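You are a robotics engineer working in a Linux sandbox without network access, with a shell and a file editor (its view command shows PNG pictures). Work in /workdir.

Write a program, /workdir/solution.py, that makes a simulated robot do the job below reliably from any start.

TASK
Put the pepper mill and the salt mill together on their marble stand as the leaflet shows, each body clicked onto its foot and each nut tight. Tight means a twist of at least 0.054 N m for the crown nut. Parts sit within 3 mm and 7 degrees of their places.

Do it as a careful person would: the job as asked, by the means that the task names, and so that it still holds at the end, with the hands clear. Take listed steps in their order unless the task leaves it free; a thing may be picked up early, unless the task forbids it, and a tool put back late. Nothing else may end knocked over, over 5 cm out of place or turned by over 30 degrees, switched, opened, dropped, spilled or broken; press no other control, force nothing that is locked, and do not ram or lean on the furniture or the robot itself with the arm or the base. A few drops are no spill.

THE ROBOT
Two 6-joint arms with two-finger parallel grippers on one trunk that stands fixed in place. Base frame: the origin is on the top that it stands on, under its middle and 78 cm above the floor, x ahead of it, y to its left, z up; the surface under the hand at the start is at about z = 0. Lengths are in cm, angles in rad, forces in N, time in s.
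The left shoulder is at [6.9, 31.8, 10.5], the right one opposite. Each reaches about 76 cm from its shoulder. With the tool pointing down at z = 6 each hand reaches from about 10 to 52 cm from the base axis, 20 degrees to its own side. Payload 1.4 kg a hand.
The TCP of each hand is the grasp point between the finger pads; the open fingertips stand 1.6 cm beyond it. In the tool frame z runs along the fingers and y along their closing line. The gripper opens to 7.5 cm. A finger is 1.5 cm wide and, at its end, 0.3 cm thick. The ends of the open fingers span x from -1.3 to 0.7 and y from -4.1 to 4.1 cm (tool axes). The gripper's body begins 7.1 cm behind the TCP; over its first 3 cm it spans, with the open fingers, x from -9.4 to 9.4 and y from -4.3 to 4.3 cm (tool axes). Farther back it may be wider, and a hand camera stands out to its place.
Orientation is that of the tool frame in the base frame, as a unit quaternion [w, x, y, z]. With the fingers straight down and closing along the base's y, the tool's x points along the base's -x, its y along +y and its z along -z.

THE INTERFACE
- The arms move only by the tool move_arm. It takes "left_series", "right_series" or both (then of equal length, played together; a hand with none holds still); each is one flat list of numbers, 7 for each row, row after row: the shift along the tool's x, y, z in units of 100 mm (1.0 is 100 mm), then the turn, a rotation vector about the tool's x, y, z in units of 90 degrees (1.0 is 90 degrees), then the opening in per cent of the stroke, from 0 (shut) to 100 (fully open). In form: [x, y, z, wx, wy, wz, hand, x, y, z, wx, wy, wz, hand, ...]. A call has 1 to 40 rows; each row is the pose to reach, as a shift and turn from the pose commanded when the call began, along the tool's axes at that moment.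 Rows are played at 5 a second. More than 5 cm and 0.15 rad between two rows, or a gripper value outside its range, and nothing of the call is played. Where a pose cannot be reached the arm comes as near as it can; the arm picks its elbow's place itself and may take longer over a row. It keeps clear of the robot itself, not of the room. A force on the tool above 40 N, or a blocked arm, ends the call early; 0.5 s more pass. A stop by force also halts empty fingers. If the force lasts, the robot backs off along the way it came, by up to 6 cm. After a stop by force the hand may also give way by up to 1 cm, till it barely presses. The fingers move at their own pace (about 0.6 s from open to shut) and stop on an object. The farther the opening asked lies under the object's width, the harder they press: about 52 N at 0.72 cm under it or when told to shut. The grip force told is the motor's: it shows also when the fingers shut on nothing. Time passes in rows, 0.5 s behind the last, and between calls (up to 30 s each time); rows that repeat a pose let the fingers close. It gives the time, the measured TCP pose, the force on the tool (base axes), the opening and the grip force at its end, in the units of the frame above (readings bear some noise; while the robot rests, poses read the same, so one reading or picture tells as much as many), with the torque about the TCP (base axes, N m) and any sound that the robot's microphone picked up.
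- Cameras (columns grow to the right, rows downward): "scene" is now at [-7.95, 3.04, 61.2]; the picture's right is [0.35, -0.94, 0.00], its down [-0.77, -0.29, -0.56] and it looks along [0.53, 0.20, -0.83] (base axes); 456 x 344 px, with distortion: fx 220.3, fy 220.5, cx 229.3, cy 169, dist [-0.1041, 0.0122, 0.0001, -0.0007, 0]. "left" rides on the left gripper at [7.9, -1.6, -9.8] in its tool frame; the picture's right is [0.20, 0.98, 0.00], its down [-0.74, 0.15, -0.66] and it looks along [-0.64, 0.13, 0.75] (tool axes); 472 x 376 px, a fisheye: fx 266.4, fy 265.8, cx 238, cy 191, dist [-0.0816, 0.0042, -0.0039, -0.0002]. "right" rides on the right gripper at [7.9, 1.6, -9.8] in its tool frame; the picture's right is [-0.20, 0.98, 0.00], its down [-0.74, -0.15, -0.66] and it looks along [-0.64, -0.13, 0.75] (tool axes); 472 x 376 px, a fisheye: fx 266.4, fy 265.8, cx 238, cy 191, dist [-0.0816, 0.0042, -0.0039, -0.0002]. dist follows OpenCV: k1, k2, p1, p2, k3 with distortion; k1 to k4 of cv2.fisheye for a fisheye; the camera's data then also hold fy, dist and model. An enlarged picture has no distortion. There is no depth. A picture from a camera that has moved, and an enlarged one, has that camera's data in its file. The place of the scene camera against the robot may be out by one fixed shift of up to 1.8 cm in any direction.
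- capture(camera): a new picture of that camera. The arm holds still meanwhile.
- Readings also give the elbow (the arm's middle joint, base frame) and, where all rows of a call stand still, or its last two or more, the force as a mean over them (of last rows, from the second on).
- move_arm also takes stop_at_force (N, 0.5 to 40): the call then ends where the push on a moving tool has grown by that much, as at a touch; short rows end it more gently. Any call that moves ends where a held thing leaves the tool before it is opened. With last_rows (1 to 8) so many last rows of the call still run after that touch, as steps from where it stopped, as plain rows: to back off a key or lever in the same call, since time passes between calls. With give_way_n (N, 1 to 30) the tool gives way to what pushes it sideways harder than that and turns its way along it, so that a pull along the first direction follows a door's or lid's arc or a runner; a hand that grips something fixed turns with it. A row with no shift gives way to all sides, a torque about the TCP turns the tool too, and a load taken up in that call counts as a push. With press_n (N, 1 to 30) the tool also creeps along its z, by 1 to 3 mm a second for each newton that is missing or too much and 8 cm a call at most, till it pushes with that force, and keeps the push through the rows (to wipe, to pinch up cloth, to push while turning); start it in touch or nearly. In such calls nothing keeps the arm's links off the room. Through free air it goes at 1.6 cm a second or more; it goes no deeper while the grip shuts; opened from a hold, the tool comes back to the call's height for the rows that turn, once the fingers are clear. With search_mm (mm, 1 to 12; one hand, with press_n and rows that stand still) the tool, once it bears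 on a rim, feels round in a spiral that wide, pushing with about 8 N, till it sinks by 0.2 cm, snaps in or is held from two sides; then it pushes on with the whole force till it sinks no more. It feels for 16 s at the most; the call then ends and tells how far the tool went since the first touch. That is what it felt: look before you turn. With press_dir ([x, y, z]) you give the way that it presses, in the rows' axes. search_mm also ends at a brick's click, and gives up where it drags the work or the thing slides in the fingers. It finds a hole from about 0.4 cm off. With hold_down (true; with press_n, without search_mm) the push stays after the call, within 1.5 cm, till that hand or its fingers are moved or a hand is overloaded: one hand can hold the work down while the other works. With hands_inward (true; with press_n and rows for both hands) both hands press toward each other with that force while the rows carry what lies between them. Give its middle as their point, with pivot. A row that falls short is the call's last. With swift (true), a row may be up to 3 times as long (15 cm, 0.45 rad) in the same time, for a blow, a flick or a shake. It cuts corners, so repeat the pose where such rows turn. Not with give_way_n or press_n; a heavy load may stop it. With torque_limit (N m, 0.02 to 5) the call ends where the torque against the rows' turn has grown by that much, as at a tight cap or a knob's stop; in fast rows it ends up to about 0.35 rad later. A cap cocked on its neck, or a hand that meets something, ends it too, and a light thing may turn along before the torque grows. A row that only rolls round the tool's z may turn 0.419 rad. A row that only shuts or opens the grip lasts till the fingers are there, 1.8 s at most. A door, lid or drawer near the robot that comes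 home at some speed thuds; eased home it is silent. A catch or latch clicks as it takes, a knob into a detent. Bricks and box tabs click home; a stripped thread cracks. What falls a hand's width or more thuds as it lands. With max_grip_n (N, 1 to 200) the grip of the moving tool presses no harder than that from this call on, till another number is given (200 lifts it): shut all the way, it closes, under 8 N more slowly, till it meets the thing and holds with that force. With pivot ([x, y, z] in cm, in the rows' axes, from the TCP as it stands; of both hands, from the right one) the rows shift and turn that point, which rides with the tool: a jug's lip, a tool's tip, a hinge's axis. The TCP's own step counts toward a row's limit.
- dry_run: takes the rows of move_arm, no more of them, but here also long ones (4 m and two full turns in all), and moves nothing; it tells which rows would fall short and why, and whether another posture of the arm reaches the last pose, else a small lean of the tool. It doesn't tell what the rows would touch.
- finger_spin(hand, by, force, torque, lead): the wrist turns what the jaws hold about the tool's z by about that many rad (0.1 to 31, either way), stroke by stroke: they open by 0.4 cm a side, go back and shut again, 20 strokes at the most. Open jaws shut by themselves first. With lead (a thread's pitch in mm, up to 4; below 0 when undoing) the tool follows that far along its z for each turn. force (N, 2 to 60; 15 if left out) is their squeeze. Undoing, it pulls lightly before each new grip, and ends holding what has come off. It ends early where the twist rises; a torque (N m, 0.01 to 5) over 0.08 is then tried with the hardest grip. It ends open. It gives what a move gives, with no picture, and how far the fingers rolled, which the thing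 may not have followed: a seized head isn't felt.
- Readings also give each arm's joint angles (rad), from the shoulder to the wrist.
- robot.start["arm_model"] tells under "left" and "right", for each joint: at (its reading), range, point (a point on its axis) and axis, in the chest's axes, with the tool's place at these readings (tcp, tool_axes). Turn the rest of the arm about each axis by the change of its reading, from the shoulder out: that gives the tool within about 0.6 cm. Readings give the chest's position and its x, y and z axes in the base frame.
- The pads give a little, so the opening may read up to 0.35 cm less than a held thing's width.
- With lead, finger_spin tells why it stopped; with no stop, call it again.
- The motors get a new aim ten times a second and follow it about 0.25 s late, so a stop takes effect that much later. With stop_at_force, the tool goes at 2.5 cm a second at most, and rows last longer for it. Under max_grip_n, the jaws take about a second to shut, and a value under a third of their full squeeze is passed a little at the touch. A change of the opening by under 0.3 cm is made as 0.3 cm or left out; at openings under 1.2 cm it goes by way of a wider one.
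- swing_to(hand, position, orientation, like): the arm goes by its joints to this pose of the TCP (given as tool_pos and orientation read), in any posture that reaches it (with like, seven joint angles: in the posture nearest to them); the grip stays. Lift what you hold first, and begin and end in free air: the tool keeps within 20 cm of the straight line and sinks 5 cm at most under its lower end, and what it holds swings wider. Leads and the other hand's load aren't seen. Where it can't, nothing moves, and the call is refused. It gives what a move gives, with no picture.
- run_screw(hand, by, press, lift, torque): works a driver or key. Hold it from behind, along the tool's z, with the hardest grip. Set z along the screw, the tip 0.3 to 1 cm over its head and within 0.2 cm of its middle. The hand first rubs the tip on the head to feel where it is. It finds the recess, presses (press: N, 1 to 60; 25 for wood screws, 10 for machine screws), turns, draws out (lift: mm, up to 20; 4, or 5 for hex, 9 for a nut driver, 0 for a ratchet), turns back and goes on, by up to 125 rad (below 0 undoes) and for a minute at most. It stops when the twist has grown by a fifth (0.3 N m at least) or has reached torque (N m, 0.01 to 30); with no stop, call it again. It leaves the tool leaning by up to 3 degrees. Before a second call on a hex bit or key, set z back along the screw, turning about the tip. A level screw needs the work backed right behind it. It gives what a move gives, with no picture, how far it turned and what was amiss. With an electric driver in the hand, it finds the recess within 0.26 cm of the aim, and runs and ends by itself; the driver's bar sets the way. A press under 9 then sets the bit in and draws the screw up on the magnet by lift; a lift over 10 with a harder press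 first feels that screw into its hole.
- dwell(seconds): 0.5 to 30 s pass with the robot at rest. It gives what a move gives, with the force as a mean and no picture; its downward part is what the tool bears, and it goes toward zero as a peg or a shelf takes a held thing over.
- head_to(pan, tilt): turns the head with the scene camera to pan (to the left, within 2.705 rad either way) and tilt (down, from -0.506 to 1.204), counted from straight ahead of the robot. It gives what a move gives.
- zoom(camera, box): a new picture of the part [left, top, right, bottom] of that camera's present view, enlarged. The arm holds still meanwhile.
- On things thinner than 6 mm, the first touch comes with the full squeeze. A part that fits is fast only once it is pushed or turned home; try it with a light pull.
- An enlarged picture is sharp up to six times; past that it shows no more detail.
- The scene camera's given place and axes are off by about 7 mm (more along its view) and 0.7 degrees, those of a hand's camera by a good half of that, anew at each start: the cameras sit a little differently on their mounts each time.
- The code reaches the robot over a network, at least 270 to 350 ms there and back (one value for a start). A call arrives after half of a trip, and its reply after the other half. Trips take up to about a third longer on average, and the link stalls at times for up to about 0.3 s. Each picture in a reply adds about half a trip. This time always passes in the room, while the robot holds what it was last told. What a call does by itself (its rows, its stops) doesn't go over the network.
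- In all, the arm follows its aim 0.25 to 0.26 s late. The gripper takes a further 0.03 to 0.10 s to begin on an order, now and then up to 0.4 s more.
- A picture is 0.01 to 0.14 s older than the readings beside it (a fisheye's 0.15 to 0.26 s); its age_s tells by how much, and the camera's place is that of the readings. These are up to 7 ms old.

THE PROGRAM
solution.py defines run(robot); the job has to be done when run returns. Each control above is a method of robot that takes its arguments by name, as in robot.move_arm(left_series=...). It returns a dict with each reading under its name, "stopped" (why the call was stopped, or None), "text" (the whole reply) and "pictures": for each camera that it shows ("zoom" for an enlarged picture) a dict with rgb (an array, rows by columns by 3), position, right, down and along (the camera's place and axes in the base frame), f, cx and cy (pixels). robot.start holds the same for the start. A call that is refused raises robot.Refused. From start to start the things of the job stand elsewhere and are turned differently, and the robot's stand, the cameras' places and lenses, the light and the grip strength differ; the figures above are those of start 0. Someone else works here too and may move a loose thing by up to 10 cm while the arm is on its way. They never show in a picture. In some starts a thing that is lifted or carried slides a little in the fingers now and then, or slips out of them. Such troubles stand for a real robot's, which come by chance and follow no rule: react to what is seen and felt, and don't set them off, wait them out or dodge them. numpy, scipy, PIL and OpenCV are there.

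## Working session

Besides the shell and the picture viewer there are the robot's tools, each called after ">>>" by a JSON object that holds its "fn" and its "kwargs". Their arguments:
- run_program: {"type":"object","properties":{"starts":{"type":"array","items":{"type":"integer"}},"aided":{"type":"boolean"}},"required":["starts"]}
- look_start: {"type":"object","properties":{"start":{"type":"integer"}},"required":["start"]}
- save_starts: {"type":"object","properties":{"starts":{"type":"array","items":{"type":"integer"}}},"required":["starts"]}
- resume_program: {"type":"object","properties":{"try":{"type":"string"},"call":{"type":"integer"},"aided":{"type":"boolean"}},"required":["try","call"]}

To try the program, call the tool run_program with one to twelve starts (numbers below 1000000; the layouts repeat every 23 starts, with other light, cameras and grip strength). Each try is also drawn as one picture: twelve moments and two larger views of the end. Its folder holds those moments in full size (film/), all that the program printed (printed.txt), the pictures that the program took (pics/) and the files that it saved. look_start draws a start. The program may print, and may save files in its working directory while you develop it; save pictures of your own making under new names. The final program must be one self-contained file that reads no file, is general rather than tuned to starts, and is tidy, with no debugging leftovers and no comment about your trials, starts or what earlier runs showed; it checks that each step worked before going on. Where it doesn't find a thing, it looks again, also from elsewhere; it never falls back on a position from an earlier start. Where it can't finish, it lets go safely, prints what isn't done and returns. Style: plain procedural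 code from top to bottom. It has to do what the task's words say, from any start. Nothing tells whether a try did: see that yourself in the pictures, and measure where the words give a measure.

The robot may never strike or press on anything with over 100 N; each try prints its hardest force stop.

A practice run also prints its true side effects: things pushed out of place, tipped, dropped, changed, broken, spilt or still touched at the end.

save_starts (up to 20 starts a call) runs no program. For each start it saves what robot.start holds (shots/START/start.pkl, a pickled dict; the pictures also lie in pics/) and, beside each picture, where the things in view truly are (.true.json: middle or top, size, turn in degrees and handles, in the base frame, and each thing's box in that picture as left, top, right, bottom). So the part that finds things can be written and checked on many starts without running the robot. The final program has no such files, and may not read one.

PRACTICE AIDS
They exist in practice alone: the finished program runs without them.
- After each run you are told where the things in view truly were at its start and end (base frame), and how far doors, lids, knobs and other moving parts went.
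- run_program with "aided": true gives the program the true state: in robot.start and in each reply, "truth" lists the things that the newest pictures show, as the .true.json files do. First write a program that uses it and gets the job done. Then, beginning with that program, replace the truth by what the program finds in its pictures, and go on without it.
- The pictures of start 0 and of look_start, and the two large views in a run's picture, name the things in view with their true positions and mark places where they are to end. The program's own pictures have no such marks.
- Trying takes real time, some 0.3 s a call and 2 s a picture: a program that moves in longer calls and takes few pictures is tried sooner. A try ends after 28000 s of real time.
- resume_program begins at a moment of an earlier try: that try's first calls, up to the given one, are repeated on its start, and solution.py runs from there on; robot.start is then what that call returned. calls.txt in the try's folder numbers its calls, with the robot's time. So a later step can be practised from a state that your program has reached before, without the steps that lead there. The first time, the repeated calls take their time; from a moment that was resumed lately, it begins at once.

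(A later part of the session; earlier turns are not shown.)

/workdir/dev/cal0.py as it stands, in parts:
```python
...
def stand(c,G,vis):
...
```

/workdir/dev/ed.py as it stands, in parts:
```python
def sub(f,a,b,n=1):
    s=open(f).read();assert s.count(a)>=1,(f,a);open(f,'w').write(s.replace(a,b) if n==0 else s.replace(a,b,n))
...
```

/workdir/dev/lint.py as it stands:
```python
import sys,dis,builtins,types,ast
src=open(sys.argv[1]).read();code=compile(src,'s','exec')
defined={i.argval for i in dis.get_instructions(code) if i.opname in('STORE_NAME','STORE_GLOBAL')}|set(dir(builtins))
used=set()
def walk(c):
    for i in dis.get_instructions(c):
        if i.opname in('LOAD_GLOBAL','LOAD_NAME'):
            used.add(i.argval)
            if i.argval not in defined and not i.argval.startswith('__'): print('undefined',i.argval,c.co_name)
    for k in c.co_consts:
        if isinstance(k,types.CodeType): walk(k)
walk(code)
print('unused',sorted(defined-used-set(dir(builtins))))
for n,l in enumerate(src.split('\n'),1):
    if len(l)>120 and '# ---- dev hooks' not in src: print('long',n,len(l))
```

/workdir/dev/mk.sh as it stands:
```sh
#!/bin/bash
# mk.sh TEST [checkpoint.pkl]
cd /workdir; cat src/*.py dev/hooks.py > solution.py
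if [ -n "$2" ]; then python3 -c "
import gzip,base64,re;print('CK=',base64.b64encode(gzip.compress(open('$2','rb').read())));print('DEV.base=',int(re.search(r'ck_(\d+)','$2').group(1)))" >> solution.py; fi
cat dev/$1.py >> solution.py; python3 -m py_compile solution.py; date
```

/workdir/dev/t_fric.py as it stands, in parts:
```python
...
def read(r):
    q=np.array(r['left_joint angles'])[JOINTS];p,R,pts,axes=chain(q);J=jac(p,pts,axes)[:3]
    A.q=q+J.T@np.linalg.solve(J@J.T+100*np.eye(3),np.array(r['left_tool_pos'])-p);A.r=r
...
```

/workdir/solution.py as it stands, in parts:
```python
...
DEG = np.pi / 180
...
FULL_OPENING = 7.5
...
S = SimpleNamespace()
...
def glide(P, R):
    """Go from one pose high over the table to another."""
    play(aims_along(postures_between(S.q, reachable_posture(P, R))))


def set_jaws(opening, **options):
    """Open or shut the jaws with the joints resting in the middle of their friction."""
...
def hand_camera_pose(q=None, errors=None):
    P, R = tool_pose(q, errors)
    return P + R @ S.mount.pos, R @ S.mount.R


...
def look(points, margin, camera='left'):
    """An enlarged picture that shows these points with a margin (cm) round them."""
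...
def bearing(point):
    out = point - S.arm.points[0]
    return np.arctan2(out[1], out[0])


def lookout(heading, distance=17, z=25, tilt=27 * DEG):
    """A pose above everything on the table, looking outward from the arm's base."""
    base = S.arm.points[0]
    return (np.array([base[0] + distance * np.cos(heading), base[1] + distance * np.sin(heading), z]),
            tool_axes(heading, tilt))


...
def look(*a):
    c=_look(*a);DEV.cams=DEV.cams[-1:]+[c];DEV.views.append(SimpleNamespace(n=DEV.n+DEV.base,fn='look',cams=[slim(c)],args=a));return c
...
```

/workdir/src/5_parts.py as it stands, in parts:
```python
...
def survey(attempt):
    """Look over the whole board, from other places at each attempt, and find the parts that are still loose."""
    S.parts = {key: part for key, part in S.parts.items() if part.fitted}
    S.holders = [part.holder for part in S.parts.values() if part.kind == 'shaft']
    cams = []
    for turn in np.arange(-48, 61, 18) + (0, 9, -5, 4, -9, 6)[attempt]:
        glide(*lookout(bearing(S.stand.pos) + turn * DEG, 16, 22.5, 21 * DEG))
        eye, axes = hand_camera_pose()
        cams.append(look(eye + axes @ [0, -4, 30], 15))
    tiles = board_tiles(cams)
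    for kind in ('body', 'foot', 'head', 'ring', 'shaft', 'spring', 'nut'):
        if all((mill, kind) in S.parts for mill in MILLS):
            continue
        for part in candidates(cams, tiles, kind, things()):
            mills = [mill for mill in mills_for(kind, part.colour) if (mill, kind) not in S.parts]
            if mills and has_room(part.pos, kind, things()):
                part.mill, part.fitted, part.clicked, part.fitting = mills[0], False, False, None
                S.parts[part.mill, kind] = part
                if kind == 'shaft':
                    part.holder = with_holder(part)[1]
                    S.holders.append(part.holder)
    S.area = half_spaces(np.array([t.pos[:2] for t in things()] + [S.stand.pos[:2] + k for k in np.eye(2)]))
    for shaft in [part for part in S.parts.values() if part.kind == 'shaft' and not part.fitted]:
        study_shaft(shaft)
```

View /workdir/dev/a.png

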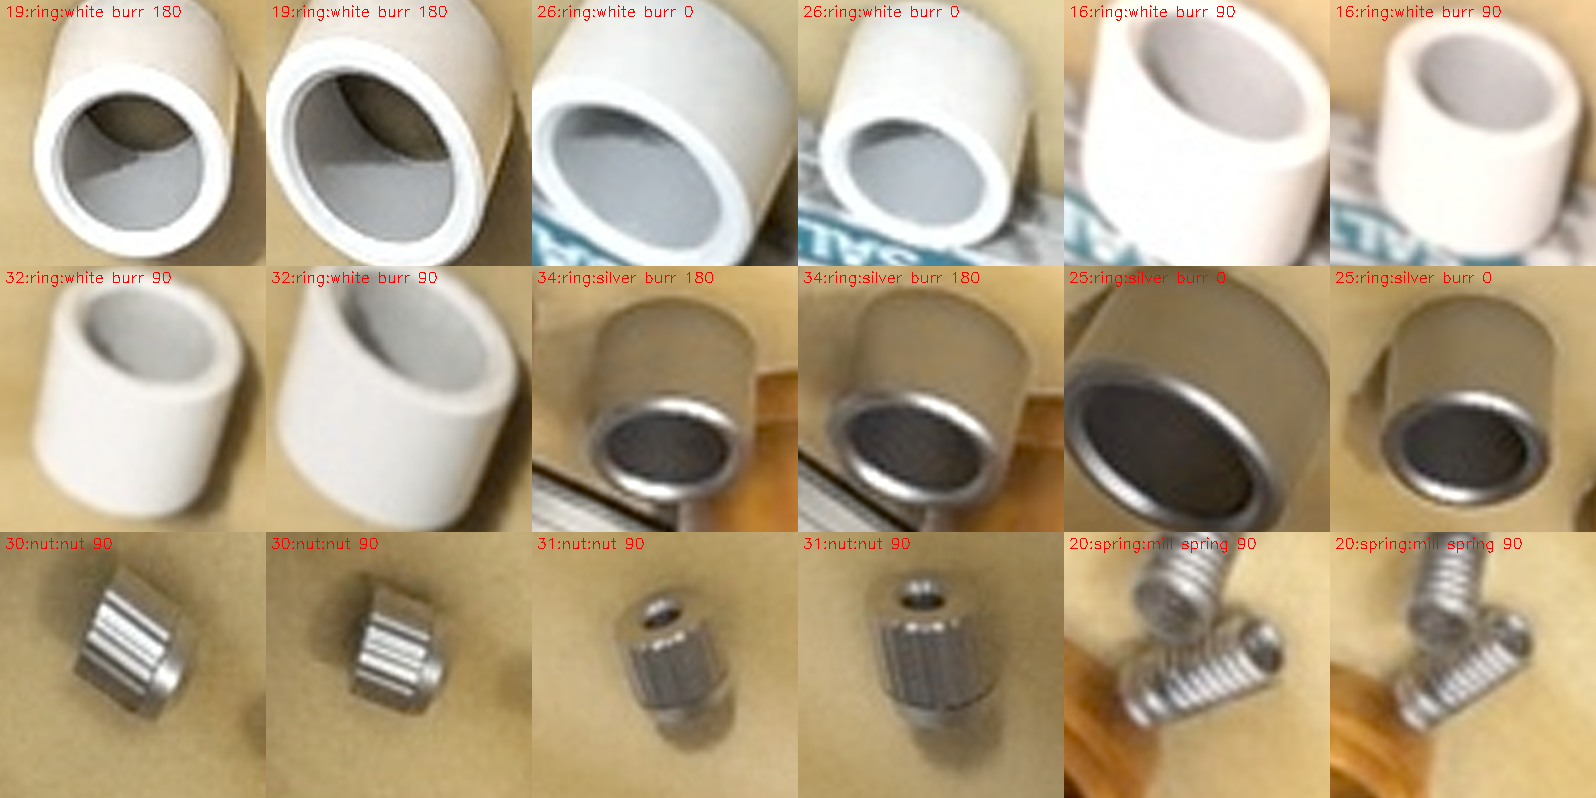

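```bash
cd /workdir; cat dev/hooks.py; cat dev/t_all.py; cat dev/ed.py; sed -n 25,62p src/3_sight.py
```

```text
# ---- dev hooks
import pickle, time, gzip, base64, copy as pycopy, traceback
np.set_printoptions(precision=2,suppress=True,linewidth=200)
DEV=SimpleNamespace(log=[],n=0,base=0,shots=0,t0=time.time(),last={},off=False,views=[],truth=[],known={},quiet=False,f=open('trace.txt','w'))
def say(*a): print(f"[{DEV.n+DEV.base} {DEV.last.get('time_s',0):.0f}s]",*a,flush=True,file=DEV.f)
_print=print
def print(*a,**k):
    if 'file' not in k: say('PRINT',*a)
    _print(*a,**k)
class Tap:
    def __init__(s,r): s.r=r; s.start=r.start; s.Refused=r.Refused; DEV.log.append(('start',{},dict(r.start))); DEV.last=r.start
    def __getattr__(s,n):
        def f(**k):
            try: r=getattr(s.r,n)(**k)
            except s.Refused as e:
                say('REFUSED',n,e); DEV.n+=1; DEV.log.append((n,k,str(e))); raise
            DEV.n+=1
            q=dict(r);q['pictures']={c:dict(p,rgb=cv2.imencode('.jpg',p['rgb'],[1,95])[1]) for c,p in r.get('pictures',{}).items()}
            DEV.log.append((n,k,q))
            if 'time_s' in r: DEV.last=r
            if 'truth' in r and n=='zoom':
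                if DEV.truth and DEV.tt==DEV.n-1: DEV.truth=r['truth']+[t for t in DEV.truth if not any(t['name']==u['name'] and t['centre']==u['centre'] for u in r['truth'])]
                else: DEV.truth=r['truth']
                DEV.tt=DEV.n
            if r.get('stopped'): say('STOPPED',n,r['stopped'])
            for l in r['text'].split('\n'):
                if not l.startswith(('time_s','left','right','chest','head pan')) and 'times; it has' not in l and 'stops so far' not in l: say('   TEXT',l[:300])
            return r
        return f
def dump():
    if not DEV.off: pickle.dump(DEV.log,open('log.pkl','wb'));pickle.dump(DEV.views,open('views.pkl','wb'))
def slim(c):
    if not hasattr(c,'jpg'): c.jpg=cv2.imencode('.jpg',c.rgb,[1,95])[1]
    return SimpleNamespace(**{k:v if k=='jpg' else pycopy.copy(v) for k,v in vars(c).items() if k not in('image','fields','rgb')})
def state():
    for l in S.lens.values(): l.rgb=l.image=None
    return pickle.dumps({k:v for k,v in vars(S).items() if k not in('robot','sights')})
_look=look
DEV.cams=[]
def look(*a):
    c=_look(*a);DEV.cams=DEV.cams[-1:]+[c];DEV.views.append(SimpleNamespace(n=DEV.n+DEV.base,fn='look',cams=[slim(c)],args=a));return c
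def logged(fn,count):
    f=globals()[fn]
    def g(part,reach):
        v=SimpleNamespace(fn=fn,key=(part.mill,part.kind),reach=reach,pre=state())
        try: return f(part,reach)
        finally:
            v.n=DEV.n+DEV.base;v.post=state();v.truth=DEV.truth;v.cams=[slim(c) for c in DEV.cams[-count:]];DEV.views.append(v)
    globals()[fn]=g
logged('watch',2);logged('sight_loose',1)
def checkpoint(tag):
    d={k:v for k,v in vars(S).items() if k!='robot'}
    for l in d['lens'].values(): l.rgb=l.image=None
    pickle.dump(d,open(f'ck_{DEV.n+DEV.base:04d}_{tag}.pkl','wb'))
def restore(robot,b):
    vars(S).update(pickle.loads(gzip.decompress(base64.b64decode(b)))); S.robot=robot
def true_of(part):
    DEV.ts=np.r_[np.round((S.stand.pos[:2]-[39.5,30.2])/5)*5+[39.5,30.2],5.6]
    c=(on_axis(part,height(part.kind)/2)-S.stand.pos)@S.stand.R+DEV.ts;ts=[t for t in DEV.truth if part.kind in t['name'] and 'size' in t and 'holder' not in t['name']]
    if not ts: return ''
    t=min(ts,key=lambda t:np.linalg.norm(c-t['centre']))
    return f"| E{c-t['centre']} y{t['yaw']:.0f} t{t['tilt']} L{t['foot_top_z'][0]-5.6:.1f}"
def wrap(n,after,before=None):
    f=globals()[n]
    def g(*a,**k):
        b=before(*a,**k) if before else None;r=None
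        try:
            r=f(*a,**k);return r
        finally: after(b,r,*a,**k)
    globals()[n]=g
def _w0(part,reach):
    if part is S.held: carried(part)
    return part.pos.copy()
wrap('sight_loose',lambda p0,r,part,reach:say('sight',part.kind,'d',part.pos-p0,'z',round(part.pos[2]-board_z(),2),'s',round(part.support,2),'off',off_grip(part),true_of(part)),lambda part,reach:part.pos.copy())
wrap('watch',lambda p0,r,part,reach:say('watch',part.kind,'d',part.pos-p0,'L',round(level_of(part),2),'off',(part.pos-seat(part.mill))[:2],'lean',(part.R[:2,2]/DEG).round(1),'tip',(gate_point(part,ROD_TOP)-seat(part.mill))[:2] if level_of(part)>8 else '','s',round(getattr(part,'support',0),2),round(getattr(part,'score',0),2),[round(float(getattr(t,'support',0)),1) for t in (S.stand,S.parts[part.mill,'shaft'])],true_of(part)),_w0)
wrap('trim',lambda a,r,goal,about,tolerance:say('trim',a[0],'->',miss_below(goal,about),DEV.n-a[1]),lambda goal,about,tolerance:(miss_below(goal,about),DEV.n))
wrap('dip',lambda z,r,depth,about:say('dip',round(depth,2),round(z-tool_pose()[0][2],2)),lambda *a:tool_pose()[0][2])
wrap('click_home',lambda z,r,*a:say('click',r,[l[2]['left_wrist_force'][2] for l in DEV.log[z:]]),lambda *a:len(DEV.log))
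wrap('twirl',lambda z,r,*a:say('twirl',round(z-tool_pose()[0][2],2)),lambda *a:tool_pose()[0][2])
wrap('pick',lambda z,r,part:say('== picked',name(part),S.width,'heading',round(heading_of(tool_pose()[1])/DEG)))
wrap('plan_fitting',lambda z,R,part:say('fit heading',None if R is None else round(heading_of(R)/DEG)))
wrap('survey',lambda z,r,a:say('survey',len(S.parts),' '.join(f'{m[0]}{k}{(p.pos[:2]-S.stand.pos[:2]).round(1)}' for (m,k),p in S.parts.items() if not p.fitted)))
wrap('get_ready',lambda z,r,robot:say('ready',getattr(S,'stand',None) and (S.stand.pos,S.stand.support),len(getattr(S,'sights',[])),S.mount.pos,S.lens['scene'].pos))
wrap('install',lambda z,r,m,k:None,lambda m,k:(say('#### install',m,k),checkpoint(m[0]+k)))
_run=run
def run(robot):
    try:
        if 'CK' in globals():
            tap=Tap(robot);restore(tap,CK)
            globals()['get_ready']=lambda r:None
            _i=install
            globals()['install']=lambda m,k:None if (m,k) in S.parts and S.parts[m,k].fitted else _i(m,k)
            _run(tap)
        else: _run(Tap(robot))
    except Exception: say(traceback.format_exc());raise
    finally: say('real',round(time.time()-DEV.t0),'cpu',round(time.process_time()));dump()
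def sub(f,a,b,n=1):
    s=open(f).read();assert s.count(a)>=1,(f,a);open(f,'w').write(s.replace(a,b) if n==0 else s.replace(a,b,n))
def between(f,a,b,new):
    s=open(f).read();i=s.index(a);j=s.index(b,i) if b else len(s);open(f,'w').write(s[:i]+new+s[j:])
    return ((pixels > border) & (pixels < cam.size - 1 - border)).all(-1)


def ray_axes(cam, point):
    """The camera's axes, turned to look straight at a point."""
    return swing(cam.R[:, 2], unit(point - cam.pos)) @ cam.R


def hand_camera_pose(q=None, errors=None):
    P, R = tool_pose(q, errors)
    return P + R @ S.mount.pos, R @ S.mount.R


def blinds_for(camera):
    """Half-spaces, in a camera's frame, of the convex pieces of the arm that hide things from it."""
    lens, (P, R) = S.lens[camera], tool_pose()
    pieces = [piece @ R.T + P for piece in hand_pieces(S.width)]
    if camera == 'left':
        pieces = pieces[:5]
    else:
        joints, cube = chain(S.q)[2][1:], box(*[(-3.2, 3.2)] * 3)
        pieces += [np.vstack([a + cube, b + cube]) for a, b in zip(joints, joints[1:])]
    return [half_spaces((piece - lens.pos) @ lens.R) for piece in pieces]


def look(points, margin, camera='left'):
    """An enlarged picture that shows these points with a margin (cm) round them."""
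    lens = S.lens[camera]
    if camera == 'left':
        lens.pos, lens.R = hand_camera_pose()
    points = np.atleast_2d(points)
    pixels = project(lens, points)
    border = margin * lens.focal[0] / np.linalg.norm(points - lens.pos, axis=1)[:, None]
    low, high = (pixels - border).min(0), (pixels + border).max(0)
    shape = lens.size if camera == 'scene' else np.full(2, lens.size[1])
    half = shape / 2 * np.clip(((high - low) / shape).max(), 1 / 6.5, 0.99)
    middle = np.clip((low + high) / 2, half, lens.size - half)
    reply = S.robot.zoom(camera=camera, box=[int(v) for v in np.r_[middle - half, middle + half]])
```

```bash
cd /workdir; python3 - <<'E'
exec(open('dev/ed.py').read())
sub('src/5_parts.py','''    S.parts = {key: part for key, part in S.parts.items() if part.fitted}
    S.holders = [part.holder for part in S.parts.values() if part.kind == 'shaft']
    cams = []
    for turn in np.arange(-48, 61, 18) + (0, 9, -5, 4, -9, 6)[attempt]:
        glide(*lookout(bearing(S.stand.pos) + turn * DEG, 16, 22.5, 21 * DEG))
        eye, axes = hand_camera_pose()
        cams.append(look(eye + axes @ [0, -4, 30], 15))
''','''    cams = []
    for turn in np.arange(-48, 61, 18) + (0, 9, -5, 4, -9, 6)[attempt]:
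        (glide if cams else travel)(*lookout(bearing(S.stand.pos) + turn * DEG, 16, 22.5, 21 * DEG))
        if S.opening < FULL_OPENING:
            set_jaws(FULL_OPENING)
        eye, axes = hand_camera_pose()
        cams.append(look(eye + axes @ [0, -4, 30], 15))
    S.parts = {key: part for key, part in S.parts.items() if part.fitted}
    S.holders = [part.holder for part in S.parts.values() if part.kind == 'shaft']
''')
E
cat dev/mock.py | head -70; cd dev; OMP_NUM_THREADS=1 timeout 500 python3 mock.py 0v 2 2>&1 | tail -30; cd ..; dev/mk.sh t_all; python3 dev/lint.py solution.py | tail
```

```text
"""mock.py START.. : run the planning of src/*.py on a kinematic robot with perfect sight"""
import sys,glob,pickle,json,numpy as np,time
from types import SimpleNamespace as NS
src=''.join(open(f).read() for f in sorted(glob.glob('/workdir/src/*.py')))
T={'body':[(43.5,51.2),(43.5,15)],'foot':[(35,51.2),(26.5,15.7)],'head':[(43.5,59.4),(35,59.4)],'ring':[(26,59.7),(26.5,24.7)],'shaft':[(44.5,43.8),(35.7,15)],'spring':[(28.5,53.7),(28.5,48.2)],'nut':[(23.3,53.7),(23.3,48.2)]}
def go(n,verbose):
    g={};exec(compile(src,'src','exec'),g);m=NS(**g);S=m.S
    start=pickle.load(open(f'/workdir/shots/{n}/start.pkl','rb'))
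    th=json.load(open(glob.glob(f'/workdir/shots/{n}/pics/*scene*.true.json')[0]))['things']
    off=np.array([t['centre'][:2] for t in th if t['name']=='salt mill foot'][0])-T['foot'][1]
    class Robot:
        class Refused(Exception): pass
        t=0;w=7.5;calls=0
        def reply(s):
            q=s.q;P=m.chain(q)[0]
            return {'left_joint angles':[q[0],q[1],0,*q[2:]],'left_tool_pos':P,'left_gripper_width':s.w,'left_grip_force':10,'left_wrist_force':[0,0,0],'left_wrist_torque':[0,0,0],'text':'snap','stopped':None}
        def swing_to(s,**k): s.aim=s.q.copy();return s.reply()
        def move_arm(s,left_series,**k):
            P0,R0=m.chain(s.aim)[:2];s.calls+=1;s.t+=.9
            for r in np.reshape(left_series,(-1,7)):
                a=m.joints_for(P0+R0@r[:3]*10,R0@m.rot(r[3:6]*np.pi/2),s.aim,m.chain);s.aim=a;s.t+=.2
                s.q=np.clip(s.q,a+m.DROOP-m.FRICTION,a+m.DROOP+m.FRICTION)
                s.w=max(r[6]*.075,m.GRIP[s.kind].width if hasattr(s,'kind') else 0)
            return s.reply()
    rb=Robot();rb.start=start;rb.q=np.array(start['left_joint angles'])[m.JOINTS];rb.aim=rb.q.copy()
    g['say']=lambda *a:None;g['DEV']=NS(last={'left_wrist_torque':0,'left_wrist_force':0})
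    g['calibrate_mount']=lambda:None
    def find_stand(z):
        S.stand=m.thing('stand',[39.5+off[0],30.2+off[1],5.6]);return S.stand,None
    g['find_stand']=find_stand;g['calibrate_scene']=lambda *a:0
    def sight_stand(*a): S.sights.append(0);return True
    g['sight_stand']=sight_stand
    g['look']=lambda *a,**k:NS(pos=np.zeros(3),R=np.eye(3))
    g['best_shift']=lambda *a:(np.zeros(3),1);g['find_lean']=lambda *a:0;g['refine']=lambda *a:0
    g['board_tiles']=lambda *a:[]
    g['candidates']=lambda cams,tiles,kind,others:[m.thing(kind,[*(np.array(p)+off),3.6],colour=i) for i,p in enumerate(T[kind])]
    g['mills_for']=lambda kind,c:[m.MILLS[c]]
    def sight_loose(part,reach): rb.kind=part.kind;rb.t+=1.5;return True
    g['sight_loose']=sight_loose
    def watch(part,reach):
        rb.t+=3;part.support=1
        if part is S.held: m.carried(part)
        elif part.kind=='nut': m.suppose_at(part,12.2)
        if part is S.held: return
        m.hold(part)
    g['watch']=watch
    out=[]
    pg=g['plan_grasp']
    def plan_grasp(part):
        r=pg(part);h,t=r;gap=m.clearance([m.grasp_pose(part,h,t),m.hover_pose(part,h,t)],m.GRIP[part.kind].opening,m.obstacles(part))
        out.append(f'\n {part.mill[0]}{part.kind:7} turn {(h-m.bearing(part.pos))/m.DEG:4.0f} tilt {t/m.DEG:.0f} gap {gap:.1f}');return r
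    g['plan_grasp']=plan_grasp
    pf=g['plan_fitting']
    def plan_fitting(part):
        R=pf(part);ro,gap=m.room_at(part,[m.pose_holding(part,m.on_mill(part.mill,l),R) for l in np.linspace(m.arrival_level(part),m.LEVEL[part.kind]+.5,4)])
        out.append(f'| fit {m.heading_of(R)/m.DEG:4.0f} room {ro:.2f} gap {gap:.1f}');return R
    g['plan_fitting']=plan_fitting
    ft=g['free_turn']
    def free_turn(*a):
        r=ft(*a);out.append(f'ft {r/m.DEG:.0f}');return r
    g['free_turn']=free_turn
    tr=g['travel'];pl=g['play'];top=[0]
    def play(aims,*a,**k):
        top[0]=max([top[0]]+[m.chain(q)[0][2] for q in aims]);return pl(aims,*a,**k)
    g['play']=play
    def travel(*a):
        top[0]=0;tr(*a);out.append(f'z{top[0]:.0f}')
    g['travel']=travel
    t0=time.time();print(n,off,end=' ');g['run'](rb)
    if verbose: print(' '.join(out))
0 [0. 0.] Both mills are assembled.
z23 
 pfoot    turn  -36 tilt 18 gap 1.8 z23 | fit  -21 room 0.54 gap 0.8 z14 
 sfoot    turn   24 tilt 24 gap 2.4 z15 | fit  -28 room 0.52 gap 0.9 z18 
 pshaft   turn  -24 tilt 35 gap 2.3 z20 | fit   -4 room 0.50 gap 5.0 z18 
 sshaft   turn    0 tilt 35 gap 4.1 z22 | fit  -27 room 0.51 gap 3.5 z19 
 pring    turn   60 tilt 42 gap 2.3 z23 | fit  -21 room 0.48 gap 1.7 z25 
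 sring    turn  -72 tilt 42 gap 2.6 z27 | fit  -28 room 0.47 gap 1.7 z26 
 pspring  turn   24 tilt 36 gap 2.3 z27 | fit  -21 room 0.36 gap 2.8 z24 
 sspring  turn    0 tilt 36 gap 2.4 z16 | fit  -28 room 0.42 gap 2.8 z24 
 pbody    turn    0 tilt 32 gap 2.1 z21 | fit  -21 room 0.15 gap 3.4 z26 
 sbody    turn   24 tilt 32 gap 2.5 z30 | fit   -8 room 0.26 gap 2.2 z26 
 phead    turn  -36 tilt 25 gap 3.9 z30 | fit  -21 room 0.17 gap 3.0 z23 
 shead    turn  -48 tilt 25 gap 4.5 z27 | fit  -28 room 0.21 gap 2.5 z24 
 pnut     turn  -60 tilt 24 gap 2.5 z26 | fit  -21 room 0.17 gap 4.8 z23 ft 44 ft -44 
 snut     turn  -48 tilt 24 gap 5.7 z23 | fit  -28 room 0.21 gap 4.9 z25 ft 44 ft -44 z25
   sim 695 calls 157 cpu 38
2 [-5.  5.] Both mills are assembled.
   sim 725 calls 157 cpu 25
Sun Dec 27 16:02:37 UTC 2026
undefined CK run
unused []
```

>>> {"fn": "run_program", "kwargs": {"starts": [39,42,43,44,46,48,49,50,51,52,53,54], "aided": true}}

```text
start 39: the program ran to its end; ended at 1254 s after 489 calls; force stops 0; side effects: none; picture: runs/024_start39/film.png
truly, at the start (base frame, cm): pepper mill foot middle [35.0, 51.2, 4.6], turned -90.0 degrees; silver cone shaft middle [44.5, 43.8, 10.6], turned -90.0 degrees; silver burr ring middle [26.0, 59.7, 4.9], turned -90.0 degrees; mill spring middle [28.5, 53.7, 5.0], turned -90.0 degrees; pepper mill head middle [43.5, 59.4, 5.3], turned -90.0 degrees; salt mill foot middle [26.5, 15.7, 4.6], turned -90.0 degrees; white cone shaft middle [35.7, 15.0, 10.6], turned -90.0 degrees; white burr ring middle [26.5, 24.7, 4.9], turned -90.0 degrees; mill spring middle [28.5, 48.2, 5.0], turned -90.0 degrees; salt mill head middle [35.0, 59.4, 5.3], turned -90.0 degrees; pepper mill body middle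 [43.5, 51.2, 7.7], turned -90.0 degrees; crown nut middle [23.3, 53.7, 4.4], turned -90.0 degrees; salt mill body middle [43.5, 15.0, 7.7], turned -90.0 degrees; crown nut middle [23.3, 48.2, 4.4], turned -90.0 degrees; potato piece middle [40.7, -33.4, 3.4], turned -87.0 degrees; potato piece middle [45.7, -33.1, 3.7], turned -82.0 degrees
truly, at the end (base frame, cm): pepper mill foot middle [39.5, 35.0, 6.6], turned -113.0 degrees; silver cone shaft middle [39.5, 35.0, 11.8], turned -96.0 degrees; silver burr ring middle [39.5, 35.0, 7.3], turned 132.0 degrees; pepper mill head middle [39.5, 35.0, 16.2], turned -111.0 degrees; salt mill foot middle [39.5, 25.5, 6.6], turned -119.0 degrees; white cone shaft middle [39.5, 25.4, 11.8], turned -95.0 degrees; white burr ring middle [39.5, 25.5, 7.3], turned -34.0 degrees; mill spring middle [39.5, 25.4, 8.9], turned -146.0 degrees; salt mill head middle [39.5, 25.5, 16.2], turned -178.0 degrees; pepper mill body middle [39.5, 35.0, 11.0], turned -141.0 degrees; crown nut middle [39.5, 35.0, 18.6], turned -103.0 degrees; salt mill body middle [39.5, 25.5, 11.0], turned -101.0 degrees; crown nut middle [39.5, 25.5, 18.6], turned -126.0 degrees; potato piece middle [40.7, -33.4, 3.4], turned -87.0 degrees; potato piece middle [45.7, -33.1, 3.7], turned -82.0 degrees; potato piece middle [43.9, -31.0, 2.3], turned -92.0 degrees
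Both mills are assembled.

start 42: the program ran to its end; ended at 1330 s after 498 calls; force stops 0; side effects: none; picture: runs/024_start42/film.png
truly, at the start (base frame, cm): pepper mill foot middle [30.0, 46.2, 4.6], turned -90.0 degrees; silver cone shaft middle [39.5, 38.8, 10.6], turned -90.0 degrees; silver burr ring middle [21.0, 54.7, 4.9], turned -90.0 degrees; mill spring middle [23.5, 48.7, 5.0], turned -90.0 degrees; pepper mill head middle [38.5, 54.4, 5.3], turned -90.0 degrees; salt mill foot middle [21.5, 10.7, 4.6], turned -90.0 degrees; white cone shaft middle [30.7, 10.0, 10.6], turned -90.0 degrees; white burr ring middle [21.5, 19.7, 4.9], turned -90.0 degrees; mill spring middle [23.5, 43.2, 5.0], turned -90.0 degrees; salt mill head middle [30.0, 54.4, 5.3], turned -90.0 degrees; pepper mill body middle [38.5, 46.4, 7.7], turned -86.0 degrees; crown nut middle [18.3, 48.7, 4.4], turned -90.0 degrees; salt mill body middle [38.5, 10.0, 7.7], turned -90.0 degrees; crown nut middle [18.3, 43.2, 4.4], turned -90.0 degrees; small glass bowl middle [42.1, -26.6, 2.1], turned -90.0 degrees; pepper mill head middle [50.8, -29.0, 16.0], turned to 0.0 degrees (shut 0.0, open 360.0)
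truly, at the end (base frame, cm): pepper mill foot middle [34.5, 30.1, 6.6], turned -164.0 degrees; silver cone shaft middle [34.5, 30.1, 11.8], turned -94.0 degrees; silver burr ring middle [34.5, 30.1, 7.3], turned 120.0 degrees; mill spring middle [34.5, 30.2, 8.9], turned 173.0 degrees; pepper mill head middle [34.5, 30.2, 16.2], turned -83.0 degrees; salt mill foot middle [34.5, 20.5, 6.6], turned -113.0 degrees; mill spring middle [34.4, 20.5, 8.9], turned 167.0 degrees; salt mill head middle [34.6, 20.6, 16.2], turned -85.0 degrees; pepper mill body middle [34.5, 30.1, 11.0], turned -144.0 degrees; crown nut middle [34.5, 30.2, 18.6], turned -102.0 degrees; salt mill body middle [34.5, 20.5, 11.0], turned -102.0 degrees; crown nut middle [34.5, 20.6, 18.6], turned -128.0 degrees; small glass bowl middle [42.1, -26.6, 2.1], turned -90.0 degrees; pepper mill head middle [50.8, -29.0, 16.0], turned to 0.0 degrees (shut 0.0, open 360.0); butter wrapper middle [33.0, -26.1, 3.1], its own corners [[31.8, -24.0, 3.0], [30.9, -27.3, 3.1], [34.1, -28.2, 3.1], [35.0, -24.9, 3.0]], 100% lying open; potato piece middle [41.9, -35.8, 2.5], turned -91.0 degrees
truly, parts that move: pepper mill head turns from 0 (shut) to 360 (open) degrees: 0 at the start, 0 to 0 on the way, 0 at the end
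the pepper foot is not where it was; trying again
Both mills are assembled.

start 43: the simulator could not run this start; take another

start 44: the program ran to its end; ended at 1295 s after 475 calls; force stops 0; side effects: none; picture: runs/024_start44/film.png
truly, at the start (base frame, cm): pepper mill foot middle [30.0, 41.2, 4.6], turned -90.0 degrees; silver cone shaft middle [39.5, 33.8, 10.6], turned -90.0 degrees; silver burr ring middle [21.0, 49.7, 4.9], turned -90.0 degrees; mill spring middle [23.5, 43.7, 5.0], turned -90.0 degrees; pepper mill head middle [38.5, 49.4, 5.3], turned -90.0 degrees; salt mill foot middle [21.5, 5.7, 4.6], turned -90.0 degrees; white cone shaft middle [30.7, 5.0, 10.6], turned -90.0 degrees; white burr ring middle [21.5, 14.7, 4.9], turned -90.0 degrees; mill spring middle [23.5, 38.2, 5.0], turned -90.0 degrees; salt mill head middle [30.0, 49.4, 5.3], turned -90.0 degrees; pepper mill body middle [38.5, 41.2, 7.7], turned -90.0 degrees; crown nut middle [18.3, 43.7, 4.4], turned -90.0 degrees; salt mill body middle [38.5, 5.0, 7.7], turned -90.0 degrees; crown nut middle [18.3, 38.2, 4.4], turned -90.0 degrees; tub lid middle [40.6, -14.4, 5.2], turned -104.0 degrees; small glass bowl middle [42.3, -22.7, 2.1], turned -90.0 degrees
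truly, at the end (base frame, cm): pepper mill foot middle [34.6, 24.9, 6.6], turned -121.0 degrees; silver cone shaft middle [34.5, 25.0, 11.8], turned -96.0 degrees; silver burr ring middle [34.5, 24.9, 7.3], turned 116.0 degrees; mill spring middle [34.5, 25.0, 8.9], turned 163.0 degrees; pepper mill head middle [34.5, 25.0, 16.2], turned -128.0 degrees; salt mill foot middle [34.5, 15.4, 6.6], turned -44.0 degrees; mill spring middle [34.6, 15.4, 8.9], turned 160.0 degrees; salt mill head middle [34.5, 15.4, 16.2], turned 153.0 degrees; pepper mill body middle [34.6, 24.9, 11.0], turned -128.0 degrees; crown nut middle [34.5, 25.0, 18.6], turned -113.0 degrees; salt mill body middle [34.5, 15.4, 11.0], turned -145.0 degrees; crown nut middle [34.5, 15.4, 18.6], turned 133.0 degrees; tub lid middle [40.6, -14.4, 5.2], turned -104.0 degrees; small glass bowl middle [42.3, -22.7, 2.1], turned -90.0 degrees; cream cheese dollop middle [42.3, -22.7, 1.1]; small glass bowl middle [33.3, -21.9, 2.1], turned -90.0 degrees
Both mills are assembled.

start 46: the program ran to its end; ended at 914 s after 435 calls; force stops 0; side effects: peppermill spring is still touched; picture: runs/024_start46/film.png
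truly, at the start (base frame, cm): pepper mill foot middle [35.0, 51.2, 4.6], turned -90.0 degrees; silver cone shaft middle [44.5, 43.8, 10.6], turned -90.0 degrees; silver burr ring middle [26.0, 59.7, 4.9], turned -90.0 degrees; mill spring middle [28.5, 53.7, 5.0], turned -90.0 degrees; pepper mill head middle [43.5, 59.4, 5.3], turned -90.0 degrees; salt mill foot middle [26.5, 15.7, 4.6], turned -90.0 degrees; white cone shaft middle [35.7, 15.0, 10.6], turned -90.0 degrees; white burr ring middle [26.5, 24.7, 4.9], turned -90.0 degrees; mill spring middle [28.5, 48.2, 5.0], turned -90.0 degrees; salt mill head middle [35.0, 59.4, 5.3], turned -90.0 degrees; pepper mill body middle [43.5, 51.2, 7.7], turned -90.0 degrees; crown nut middle [23.3, 53.7, 4.4], turned -90.0 degrees; salt mill body middle [43.5, 15.0, 7.7], turned -90.0 degrees; crown nut middle [23.3, 48.2, 4.4], turned -90.0 degrees; potato piece middle [40.7, -33.4, 3.4], turned -87.0 degrees; potato piece middle [45.7, -33.1, 3.7], turned -82.0 degrees
truly, at the end (base frame, cm): pepper mill foot middle [39.4, 35.0, 6.6], turned -125.0 degrees; silver cone shaft middle [39.5, 35.0, 11.8], turned -90.0 degrees; silver burr ring middle [39.4, 35.0, 7.3], turned 133.0 degrees; mill spring middle [39.4, 25.5, 22.0], turned -165.0 degrees; pepper mill head middle [43.5, 59.4, 5.3], turned -90.0 degrees; salt mill foot middle [39.4, 25.5, 6.6], turned -107.0 degrees; white cone shaft middle [42.4, 23.9, 11.6], turned -94.0 degrees; white burr ring middle [39.5, 25.5, 7.4], turned -30.0 degrees; mill spring middle [39.4, 35.0, 8.9], turned -139.0 degrees; salt mill head middle [35.0, 59.4, 5.3], turned -90.0 degrees; pepper mill body middle [43.5, 51.2, 7.7], turned -90.0 degrees; crown nut middle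 [23.3, 53.7, 4.4], turned -90.0 degrees; salt mill body middle [43.5, 15.0, 7.7], turned -90.0 degrees; crown nut middle [23.3, 48.2, 4.4], turned -90.0 degrees; potato piece middle [40.7, -33.4, 3.4], turned -87.0 degrees; potato piece middle [45.7, -33.1, 3.7], turned -82.0 degrees
the salt spring is not round the rod; trying again
the salt spring or its mill is not seen where it should be; trying again
the salt spring or its mill is not seen where it should be; trying again
the salt spring or its mill is not seen where it should be; trying again
the salt spring is not round the rod; trying again
a pose is out of reach; trying again
Stopped: the salt spring could not be fitted. Not done: salt spring, pepper body, salt body, pepper head, salt head, pepper nut, salt nut
The hand could not be drawn back: a pose is out of reach.

start 48: the program ran to its end; ended at 1276 s after 471 calls; force stops 0; side effects: none; picture: runs/024_start48/film.png
truly, at the start (base frame, cm): pepper mill foot middle [30.0, 56.2, 4.6], turned -90.0 degrees; silver cone shaft middle [39.5, 48.8, 10.6], turned -90.0 degrees; silver burr ring middle [21.0, 64.7, 4.9], turned -90.0 degrees; mill spring middle [23.5, 58.7, 5.0], turned -90.0 degrees; pepper mill head middle [38.5, 64.4, 5.3], turned -90.0 degrees; salt mill foot middle [21.5, 20.7, 4.6], turned -90.0 degrees; white cone shaft middle [30.7, 20.0, 10.6], turned -90.0 degrees; white burr ring middle [21.5, 29.7, 4.9], turned -90.0 degrees; mill spring middle [23.5, 53.2, 5.0], turned -90.0 degrees; salt mill head middle [30.0, 64.4, 5.3], turned -90.0 degrees; pepper mill body middle [38.5, 56.2, 7.7], turned -90.0 degrees; crown nut middle [18.3, 58.7, 4.4], turned -90.0 degrees; salt mill body middle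 [38.5, 20.0, 7.7], turned -90.0 degrees; crown nut middle [18.3, 53.2, 4.4], turned -90.0 degrees; potato piece middle [40.7, -28.1, 3.7], turned -82.0 degrees; potato piece middle [41.1, -32.0, 3.9], turned -90.0 degrees
truly, at the end (base frame, cm): pepper mill foot middle [34.5, 40.1, 6.6], turned -109.0 degrees; silver cone shaft middle [34.5, 40.1, 11.8], turned -95.0 degrees; pepper mill head middle [34.5, 40.2, 16.2], turned -81.0 degrees; salt mill foot middle [34.4, 30.5, 6.6], turned -22.0 degrees; white cone shaft middle [34.5, 30.4, 11.8], turned -96.0 degrees; salt mill head middle [34.5, 30.5, 16.2], turned 177.0 degrees; pepper mill body middle [34.5, 40.1, 11.0], turned -86.0 degrees; salt mill body middle [34.4, 30.5, 11.0], turned -85.0 degrees; crown nut middle [34.5, 30.5, 18.6], turned -126.0 degrees; potato piece middle [40.7, -28.1, 3.7], turned -82.0 degrees; potato piece middle [41.1, -32.0, 3.9], turned -90.0 degrees; potato piece middle [38.3, -32.7, 3.3], turned -90.0 degrees; wooden bowl middle [36.8, -32.9, 4.2], turned -90.0 degrees; potato piece middle [35.7, -28.4, 3.4], turned -87.0 degrees; potato piece middle [37.2, -30.7, 2.9], turned -97.0 degrees; potato piece middle [41.9, -25.8, 2.5], turned -91.0 degrees
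Both mills are assembled.

start 49: the program ran to its end; ended at 1328 s after 512 calls; force stops 0; side effects: none; picture: runs/024_start49/film.png
truly, at the start (base frame, cm): pepper mill foot middle [35.0, 51.2, 4.6], turned -90.0 degrees; silver cone shaft middle [44.5, 43.8, 10.6], turned -90.0 degrees; silver burr ring middle [26.0, 59.7, 4.9], turned -90.0 degrees; pepper mill head middle [43.5, 59.4, 5.3], turned -90.0 degrees; salt mill foot middle [26.5, 15.7, 4.6], turned -90.0 degrees; white cone shaft middle [35.7, 15.0, 10.6], turned -90.0 degrees; white burr ring middle [26.5, 24.7, 4.9], turned -90.0 degrees; mill spring middle [28.5, 48.2, 5.0], turned -90.0 degrees; salt mill head middle [35.0, 59.4, 5.3], turned -90.0 degrees; pepper mill body middle [43.5, 51.2, 7.7], turned -90.0 degrees; crown nut middle [23.3, 53.7, 4.4], turned -90.0 degrees; salt mill body middle [43.5, 15.0, 7.7], turned -90.0 degrees; crown nut middle [23.3, 48.2, 4.4], turned -90.0 degrees; potato piece middle [40.7, -33.4, 3.4], turned -87.0 degrees; potato piece middle [45.7, -33.1, 3.7], turned -82.0 degrees; potato piece middle [43.9, -31.0, 2.3], turned -92.0 degrees
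truly, at the end (base frame, cm): pepper mill foot middle [39.5, 35.1, 6.6], turned -109.0 degrees; silver cone shaft middle [39.5, 35.1, 11.8], turned -95.0 degrees; silver burr ring middle [39.5, 35.1, 7.3], turned 119.0 degrees; pepper mill head middle [39.5, 35.1, 16.2], turned -73.0 degrees; salt mill foot middle [39.5, 25.5, 6.6], turned -109.0 degrees; white burr ring middle [39.5, 25.5, 7.3], turned -42.0 degrees; mill spring middle [39.6, 25.5, 8.9], turned -161.0 degrees; salt mill head middle [39.5, 25.6, 16.2], turned 152.0 degrees; pepper mill body middle [39.5, 35.1, 11.0], turned -128.0 degrees; crown nut middle [39.5, 35.1, 18.6], turned -93.0 degrees; salt mill body middle [39.5, 25.5, 11.0], turned -88.0 degrees; crown nut middle [39.5, 25.5, 18.6], turned -137.0 degrees; potato piece middle [40.7, -33.4, 3.4], turned -87.0 degrees; potato piece middle [45.7, -33.1, 3.7], turned -82.0 degrees; potato piece middle [43.9, -31.0, 2.3], turned -92.0 degrees; potato piece middle [42.2, -35.7, 2.9], turned -97.0 degrees
Both mills are assembled.

start 50: the program ran to its end; ended at 1371 s after 516 calls; force stops 0; side effects: none; picture: runs/024_start50/film.png
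truly, at the start (base frame, cm): pepper mill foot middle [35.0, 51.2, 4.6], turned -90.0 degrees; silver cone shaft middle [44.5, 43.8, 10.6], turned -85.0 degrees; silver burr ring middle [26.0, 59.7, 4.9], turned -90.0 degrees; mill spring middle [28.5, 53.7, 5.0], turned -90.0 degrees; pepper mill head middle [43.5, 59.4, 5.3], turned -90.0 degrees; salt mill foot middle [26.5, 15.7, 4.6], turned -90.0 degrees; white cone shaft middle [35.7, 15.0, 10.6], turned -90.0 degrees; white burr ring middle [26.5, 24.7, 4.9], turned -90.0 degrees; mill spring middle [28.5, 48.2, 5.0], turned -90.0 degrees; salt mill head middle [35.0, 59.4, 5.3], turned -90.0 degrees; pepper mill body middle [43.5, 51.2, 7.7], turned -90.0 degrees; crown nut middle [23.3, 53.7, 4.4], turned -90.0 degrees; salt mill body middle [43.5, 15.0, 7.7], turned -90.0 degrees; crown nut middle [23.3, 48.2, 4.4], turned -90.0 degrees; potato piece middle [40.7, -33.4, 3.4], turned -87.0 degrees; potato piece middle [45.7, -33.1, 3.7], turned -82.0 degrees
truly, at the end (base frame, cm): pepper mill foot middle [39.5, 35.0, 6.6], turned -123.0 degrees; silver cone shaft middle [39.5, 35.0, 11.8], turned -94.0 degrees; silver burr ring middle [39.5, 35.0, 7.3], turned 134.0 degrees; mill spring middle [39.5, 25.4, 8.9], turned -172.0 degrees; pepper mill head middle [39.4, 35.1, 16.2], turned -111.0 degrees; salt mill foot middle [39.5, 25.4, 6.6], turned -144.0 degrees; mill spring middle [39.4, 35.0, 8.9], turned -158.0 degrees; salt mill head middle [39.5, 25.5, 16.2], turned -99.0 degrees; pepper mill body middle [39.5, 35.0, 11.0], turned -141.0 degrees; crown nut middle [39.5, 35.1, 18.6], turned 177.0 degrees; salt mill body middle [39.5, 25.4, 11.0], turned -100.0 degrees; crown nut middle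 [39.5, 25.4, 18.6], turned -122.0 degrees; potato piece middle [40.7, -33.4, 3.4], turned -87.0 degrees; potato piece middle [45.7, -33.1, 3.7], turned -82.0 degrees; potato piece middle [43.9, -31.0, 2.3], turned -92.0 degrees; potato piece middle [42.2, -35.7, 2.9], turned -97.0 degrees
the salt foot is not where it was; trying again
Both mills are assembled.

start 51: the program ran to its end; ended at 1241 s after 481 calls; force stops 0; side effects: none; picture: runs/024_start51/film.png
truly, at the start (base frame, cm): pepper mill foot middle [35.0, 51.2, 4.6], turned -90.0 degrees; silver cone shaft middle [44.5, 43.8, 10.6], turned -90.0 degrees; silver burr ring middle [26.0, 59.7, 4.9], turned -90.0 degrees; mill spring middle [28.5, 53.7, 5.0], turned -90.0 degrees; pepper mill head middle [43.5, 59.4, 5.3], turned -90.0 degrees; salt mill foot middle [26.5, 15.7, 4.6], turned -90.0 degrees; white cone shaft middle [35.7, 15.0, 10.6], turned -90.0 degrees; white burr ring middle [26.5, 24.7, 4.9], turned -90.0 degrees; mill spring middle [28.5, 48.2, 5.0], turned -90.0 degrees; salt mill head middle [35.0, 59.4, 5.3], turned -90.0 degrees; pepper mill body middle [43.5, 51.2, 7.7], turned -90.0 degrees; crown nut middle [23.3, 53.7, 4.4], turned -90.0 degrees; salt mill body middle [43.5, 15.0, 7.7], turned -90.0 degrees; crown nut middle [23.3, 48.2, 4.4], turned -90.0 degrees; potato piece middle [40.7, -33.4, 3.4], turned -87.0 degrees; potato piece middle [45.7, -33.1, 3.7], turned -82.0 degrees
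truly, at the end (base frame, cm): pepper mill foot middle [39.5, 35.0, 6.6], turned -110.0 degrees; silver cone shaft middle [39.5, 35.0, 11.8], turned -95.0 degrees; silver burr ring middle [39.5, 35.1, 7.3], turned 124.0 degrees; mill spring middle [39.4, 25.4, 8.9], turned -168.0 degrees; pepper mill head middle [39.5, 35.1, 16.2], turned -99.0 degrees; salt mill foot middle [39.6, 25.5, 6.6], turned -107.0 degrees; mill spring middle [39.4, 35.1, 8.9], turned -153.0 degrees; salt mill head middle [39.5, 25.5, 16.2], turned 152.0 degrees; pepper mill body middle [39.5, 35.0, 11.0], turned -130.0 degrees; crown nut middle [39.5, 35.1, 18.6], turned -98.0 degrees; salt mill body middle [39.6, 25.5, 11.0], turned -89.0 degrees; crown nut middle [39.5, 25.5, 18.6], turned -131.0 degrees; potato piece middle [40.7, -33.4, 3.4], turned -87.0 degrees; potato piece middle [45.7, -33.1, 3.7], turned -82.0 degrees; potato piece middle [43.9, -31.0, 2.3], turned -92.0 degrees; potato piece middle [42.2, -35.7, 2.9], turned -97.0 degrees
Both mills are assembled.

start 52: the program ran to its end; ended at 1299 s after 489 calls; force stops 0; side effects: none; picture: runs/024_start52/film.png
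truly, at the start (base frame, cm): pepper mill foot middle [35.0, 46.2, 4.6], turned -90.0 degrees; silver cone shaft middle [44.5, 38.8, 10.6], turned -88.0 degrees; silver burr ring middle [26.0, 54.7, 4.9], turned -90.0 degrees; mill spring middle [28.5, 48.7, 5.0], turned -90.0 degrees; pepper mill head middle [43.5, 54.4, 5.3], turned -90.0 degrees; salt mill foot middle [26.5, 10.7, 4.6], turned -90.0 degrees; white cone shaft middle [35.7, 10.0, 10.6], turned -90.0 degrees; white burr ring middle [26.5, 19.7, 4.9], turned -90.0 degrees; mill spring middle [28.5, 43.2, 5.0], turned -90.0 degrees; salt mill head middle [35.0, 54.4, 5.3], turned -90.0 degrees; pepper mill body middle [43.5, 46.2, 7.7], turned -90.0 degrees; crown nut middle [23.3, 48.7, 4.4], turned -90.0 degrees; salt mill body middle [43.5, 10.0, 7.7], turned -90.0 degrees; crown nut middle [23.3, 43.2, 4.4], turned -90.0 degrees; butter wrapper middle [38.0, -26.1, 3.1], its own corners [[36.8, -24.0, 3.0], [35.9, -27.3, 3.1], [39.1, -28.2, 3.1], [40.0, -24.9, 3.0]], 100% lying open; small glass bowl middle [38.1, -25.9, 2.1], turned -90.0 degrees
truly, at the end (base frame, cm): pepper mill foot middle [39.6, 30.1, 6.6], turned -101.0 degrees; silver cone shaft middle [39.5, 30.1, 11.8], turned -95.0 degrees; silver burr ring middle [39.5, 30.1, 7.3], turned 118.0 degrees; mill spring middle [39.5, 20.4, 8.9], turned -173.0 degrees; pepper mill head middle [39.5, 30.2, 16.2], turned -95.0 degrees; salt mill foot middle [39.5, 20.5, 6.6], turned -118.0 degrees; mill spring middle [39.6, 30.0, 8.9], turned -158.0 degrees; salt mill head middle [39.5, 20.5, 16.2], turned 162.0 degrees; pepper mill body middle [39.6, 30.1, 11.0], turned -96.0 degrees; crown nut middle [39.5, 30.1, 18.6], turned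 -102.0 degrees; salt mill body middle [39.5, 20.5, 11.0], turned -102.0 degrees; crown nut middle [39.5, 20.5, 18.6], turned -133.0 degrees; butter wrapper middle [38.0, -26.1, 3.1], its own corners [[36.8, -24.0, 3.0], [35.9, -27.3, 3.1], [39.1, -28.2, 3.1], [40.0, -24.9, 3.0]], 100% lying open; small glass bowl middle [38.1, -25.9, 2.1], turned -90.0 degrees; butter piece middle [38.0, -26.3, 1.8]; potato piece middle [43.9, -36.0, 2.3], turned -92.0 degrees
Both mills are assembled.

start 53: the simulator could not run this start; take another

start 54: the program ran to its end; ended at 1367 s after 526 calls; force stops 0; side effects: none; picture: runs/024_start54/film.png
truly, at the start (base frame, cm): pepper mill foot middle [35.0, 41.2, 4.6], turned -90.0 degrees; silver cone shaft middle [44.5, 33.8, 10.6], turned -90.0 degrees; silver burr ring middle [26.0, 49.7, 4.9], turned -90.0 degrees; mill spring middle [28.5, 43.7, 5.0], turned -90.0 degrees; pepper mill head middle [43.5, 49.4, 5.3], turned -90.0 degrees; salt mill foot middle [26.5, 5.7, 4.6], turned -90.0 degrees; white cone shaft middle [35.7, 5.0, 10.6], turned -90.0 degrees; white burr ring middle [26.5, 14.7, 4.9], turned -90.0 degrees; mill spring middle [28.5, 38.2, 5.0], turned -90.0 degrees; salt mill head middle [35.0, 49.4, 5.3], turned -90.0 degrees; pepper mill body middle [43.5, 41.2, 7.7], turned -90.0 degrees; crown nut middle [23.3, 43.7, 4.4], turned -90.0 degrees; salt mill body middle [43.5, 5.0, 7.7], turned -90.0 degrees; crown nut middle [23.3, 38.2, 4.4], turned -90.0 degrees; butter wrapper middle [38.0, -31.1, 3.1], its own corners [[36.8, -29.0, 3.0], [35.9, -32.3, 3.1], [39.1, -33.2, 3.1], [40.0, -29.9, 3.0]], 100% lying open; small glass bowl middle [38.1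, -30.9, 2.1], turned -90.0 degrees
truly, at the end (base frame, cm): pepper mill foot middle [39.5, 25.0, 6.6], turned -116.0 degrees; silver cone shaft middle [39.5, 25.0, 11.8], turned -93.0 degrees; silver burr ring middle [39.5, 25.0, 7.3], turned 124.0 degrees; pepper mill head middle [39.5, 25.1, 16.2], turned -121.0 degrees; salt mill foot middle [39.5, 15.5, 6.6], turned -132.0 degrees; white burr ring middle [39.5, 15.4, 7.3], turned -38.0 degrees; mill spring middle [39.5, 15.5, 8.9], turned -172.0 degrees; salt mill head middle [39.5, 15.6, 16.2], turned -155.0 degrees; pepper mill body middle [39.5, 25.0, 11.0], turned -110.0 degrees; crown nut middle [39.5, 25.0, 18.6], turned -131.0 degrees; salt mill body middle [39.5, 15.5, 11.0], turned -155.0 degrees; crown nut middle [39.5, 15.5, 18.6], turned 123.0 degrees; butter wrapper middle [38.0, -31.1, 3.1], its own corners [[36.8, -29.0, 3.0], [35.9, -32.3, 3.1], [39.1, -33.2, 3.1], [40.0, -29.9, 3.0]], 100% lying open; small glass bowl middle [38.1, -30.9, 2.1], turned -90.0 degrees; butter piece middle [38.0, -31.3, 1.8]; small glass bowl middle [38.3, -21.9, 2.1], turned -90.0 degrees
the pepper head has slipped out of the fingers; trying again
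Both mills are assembled.
```

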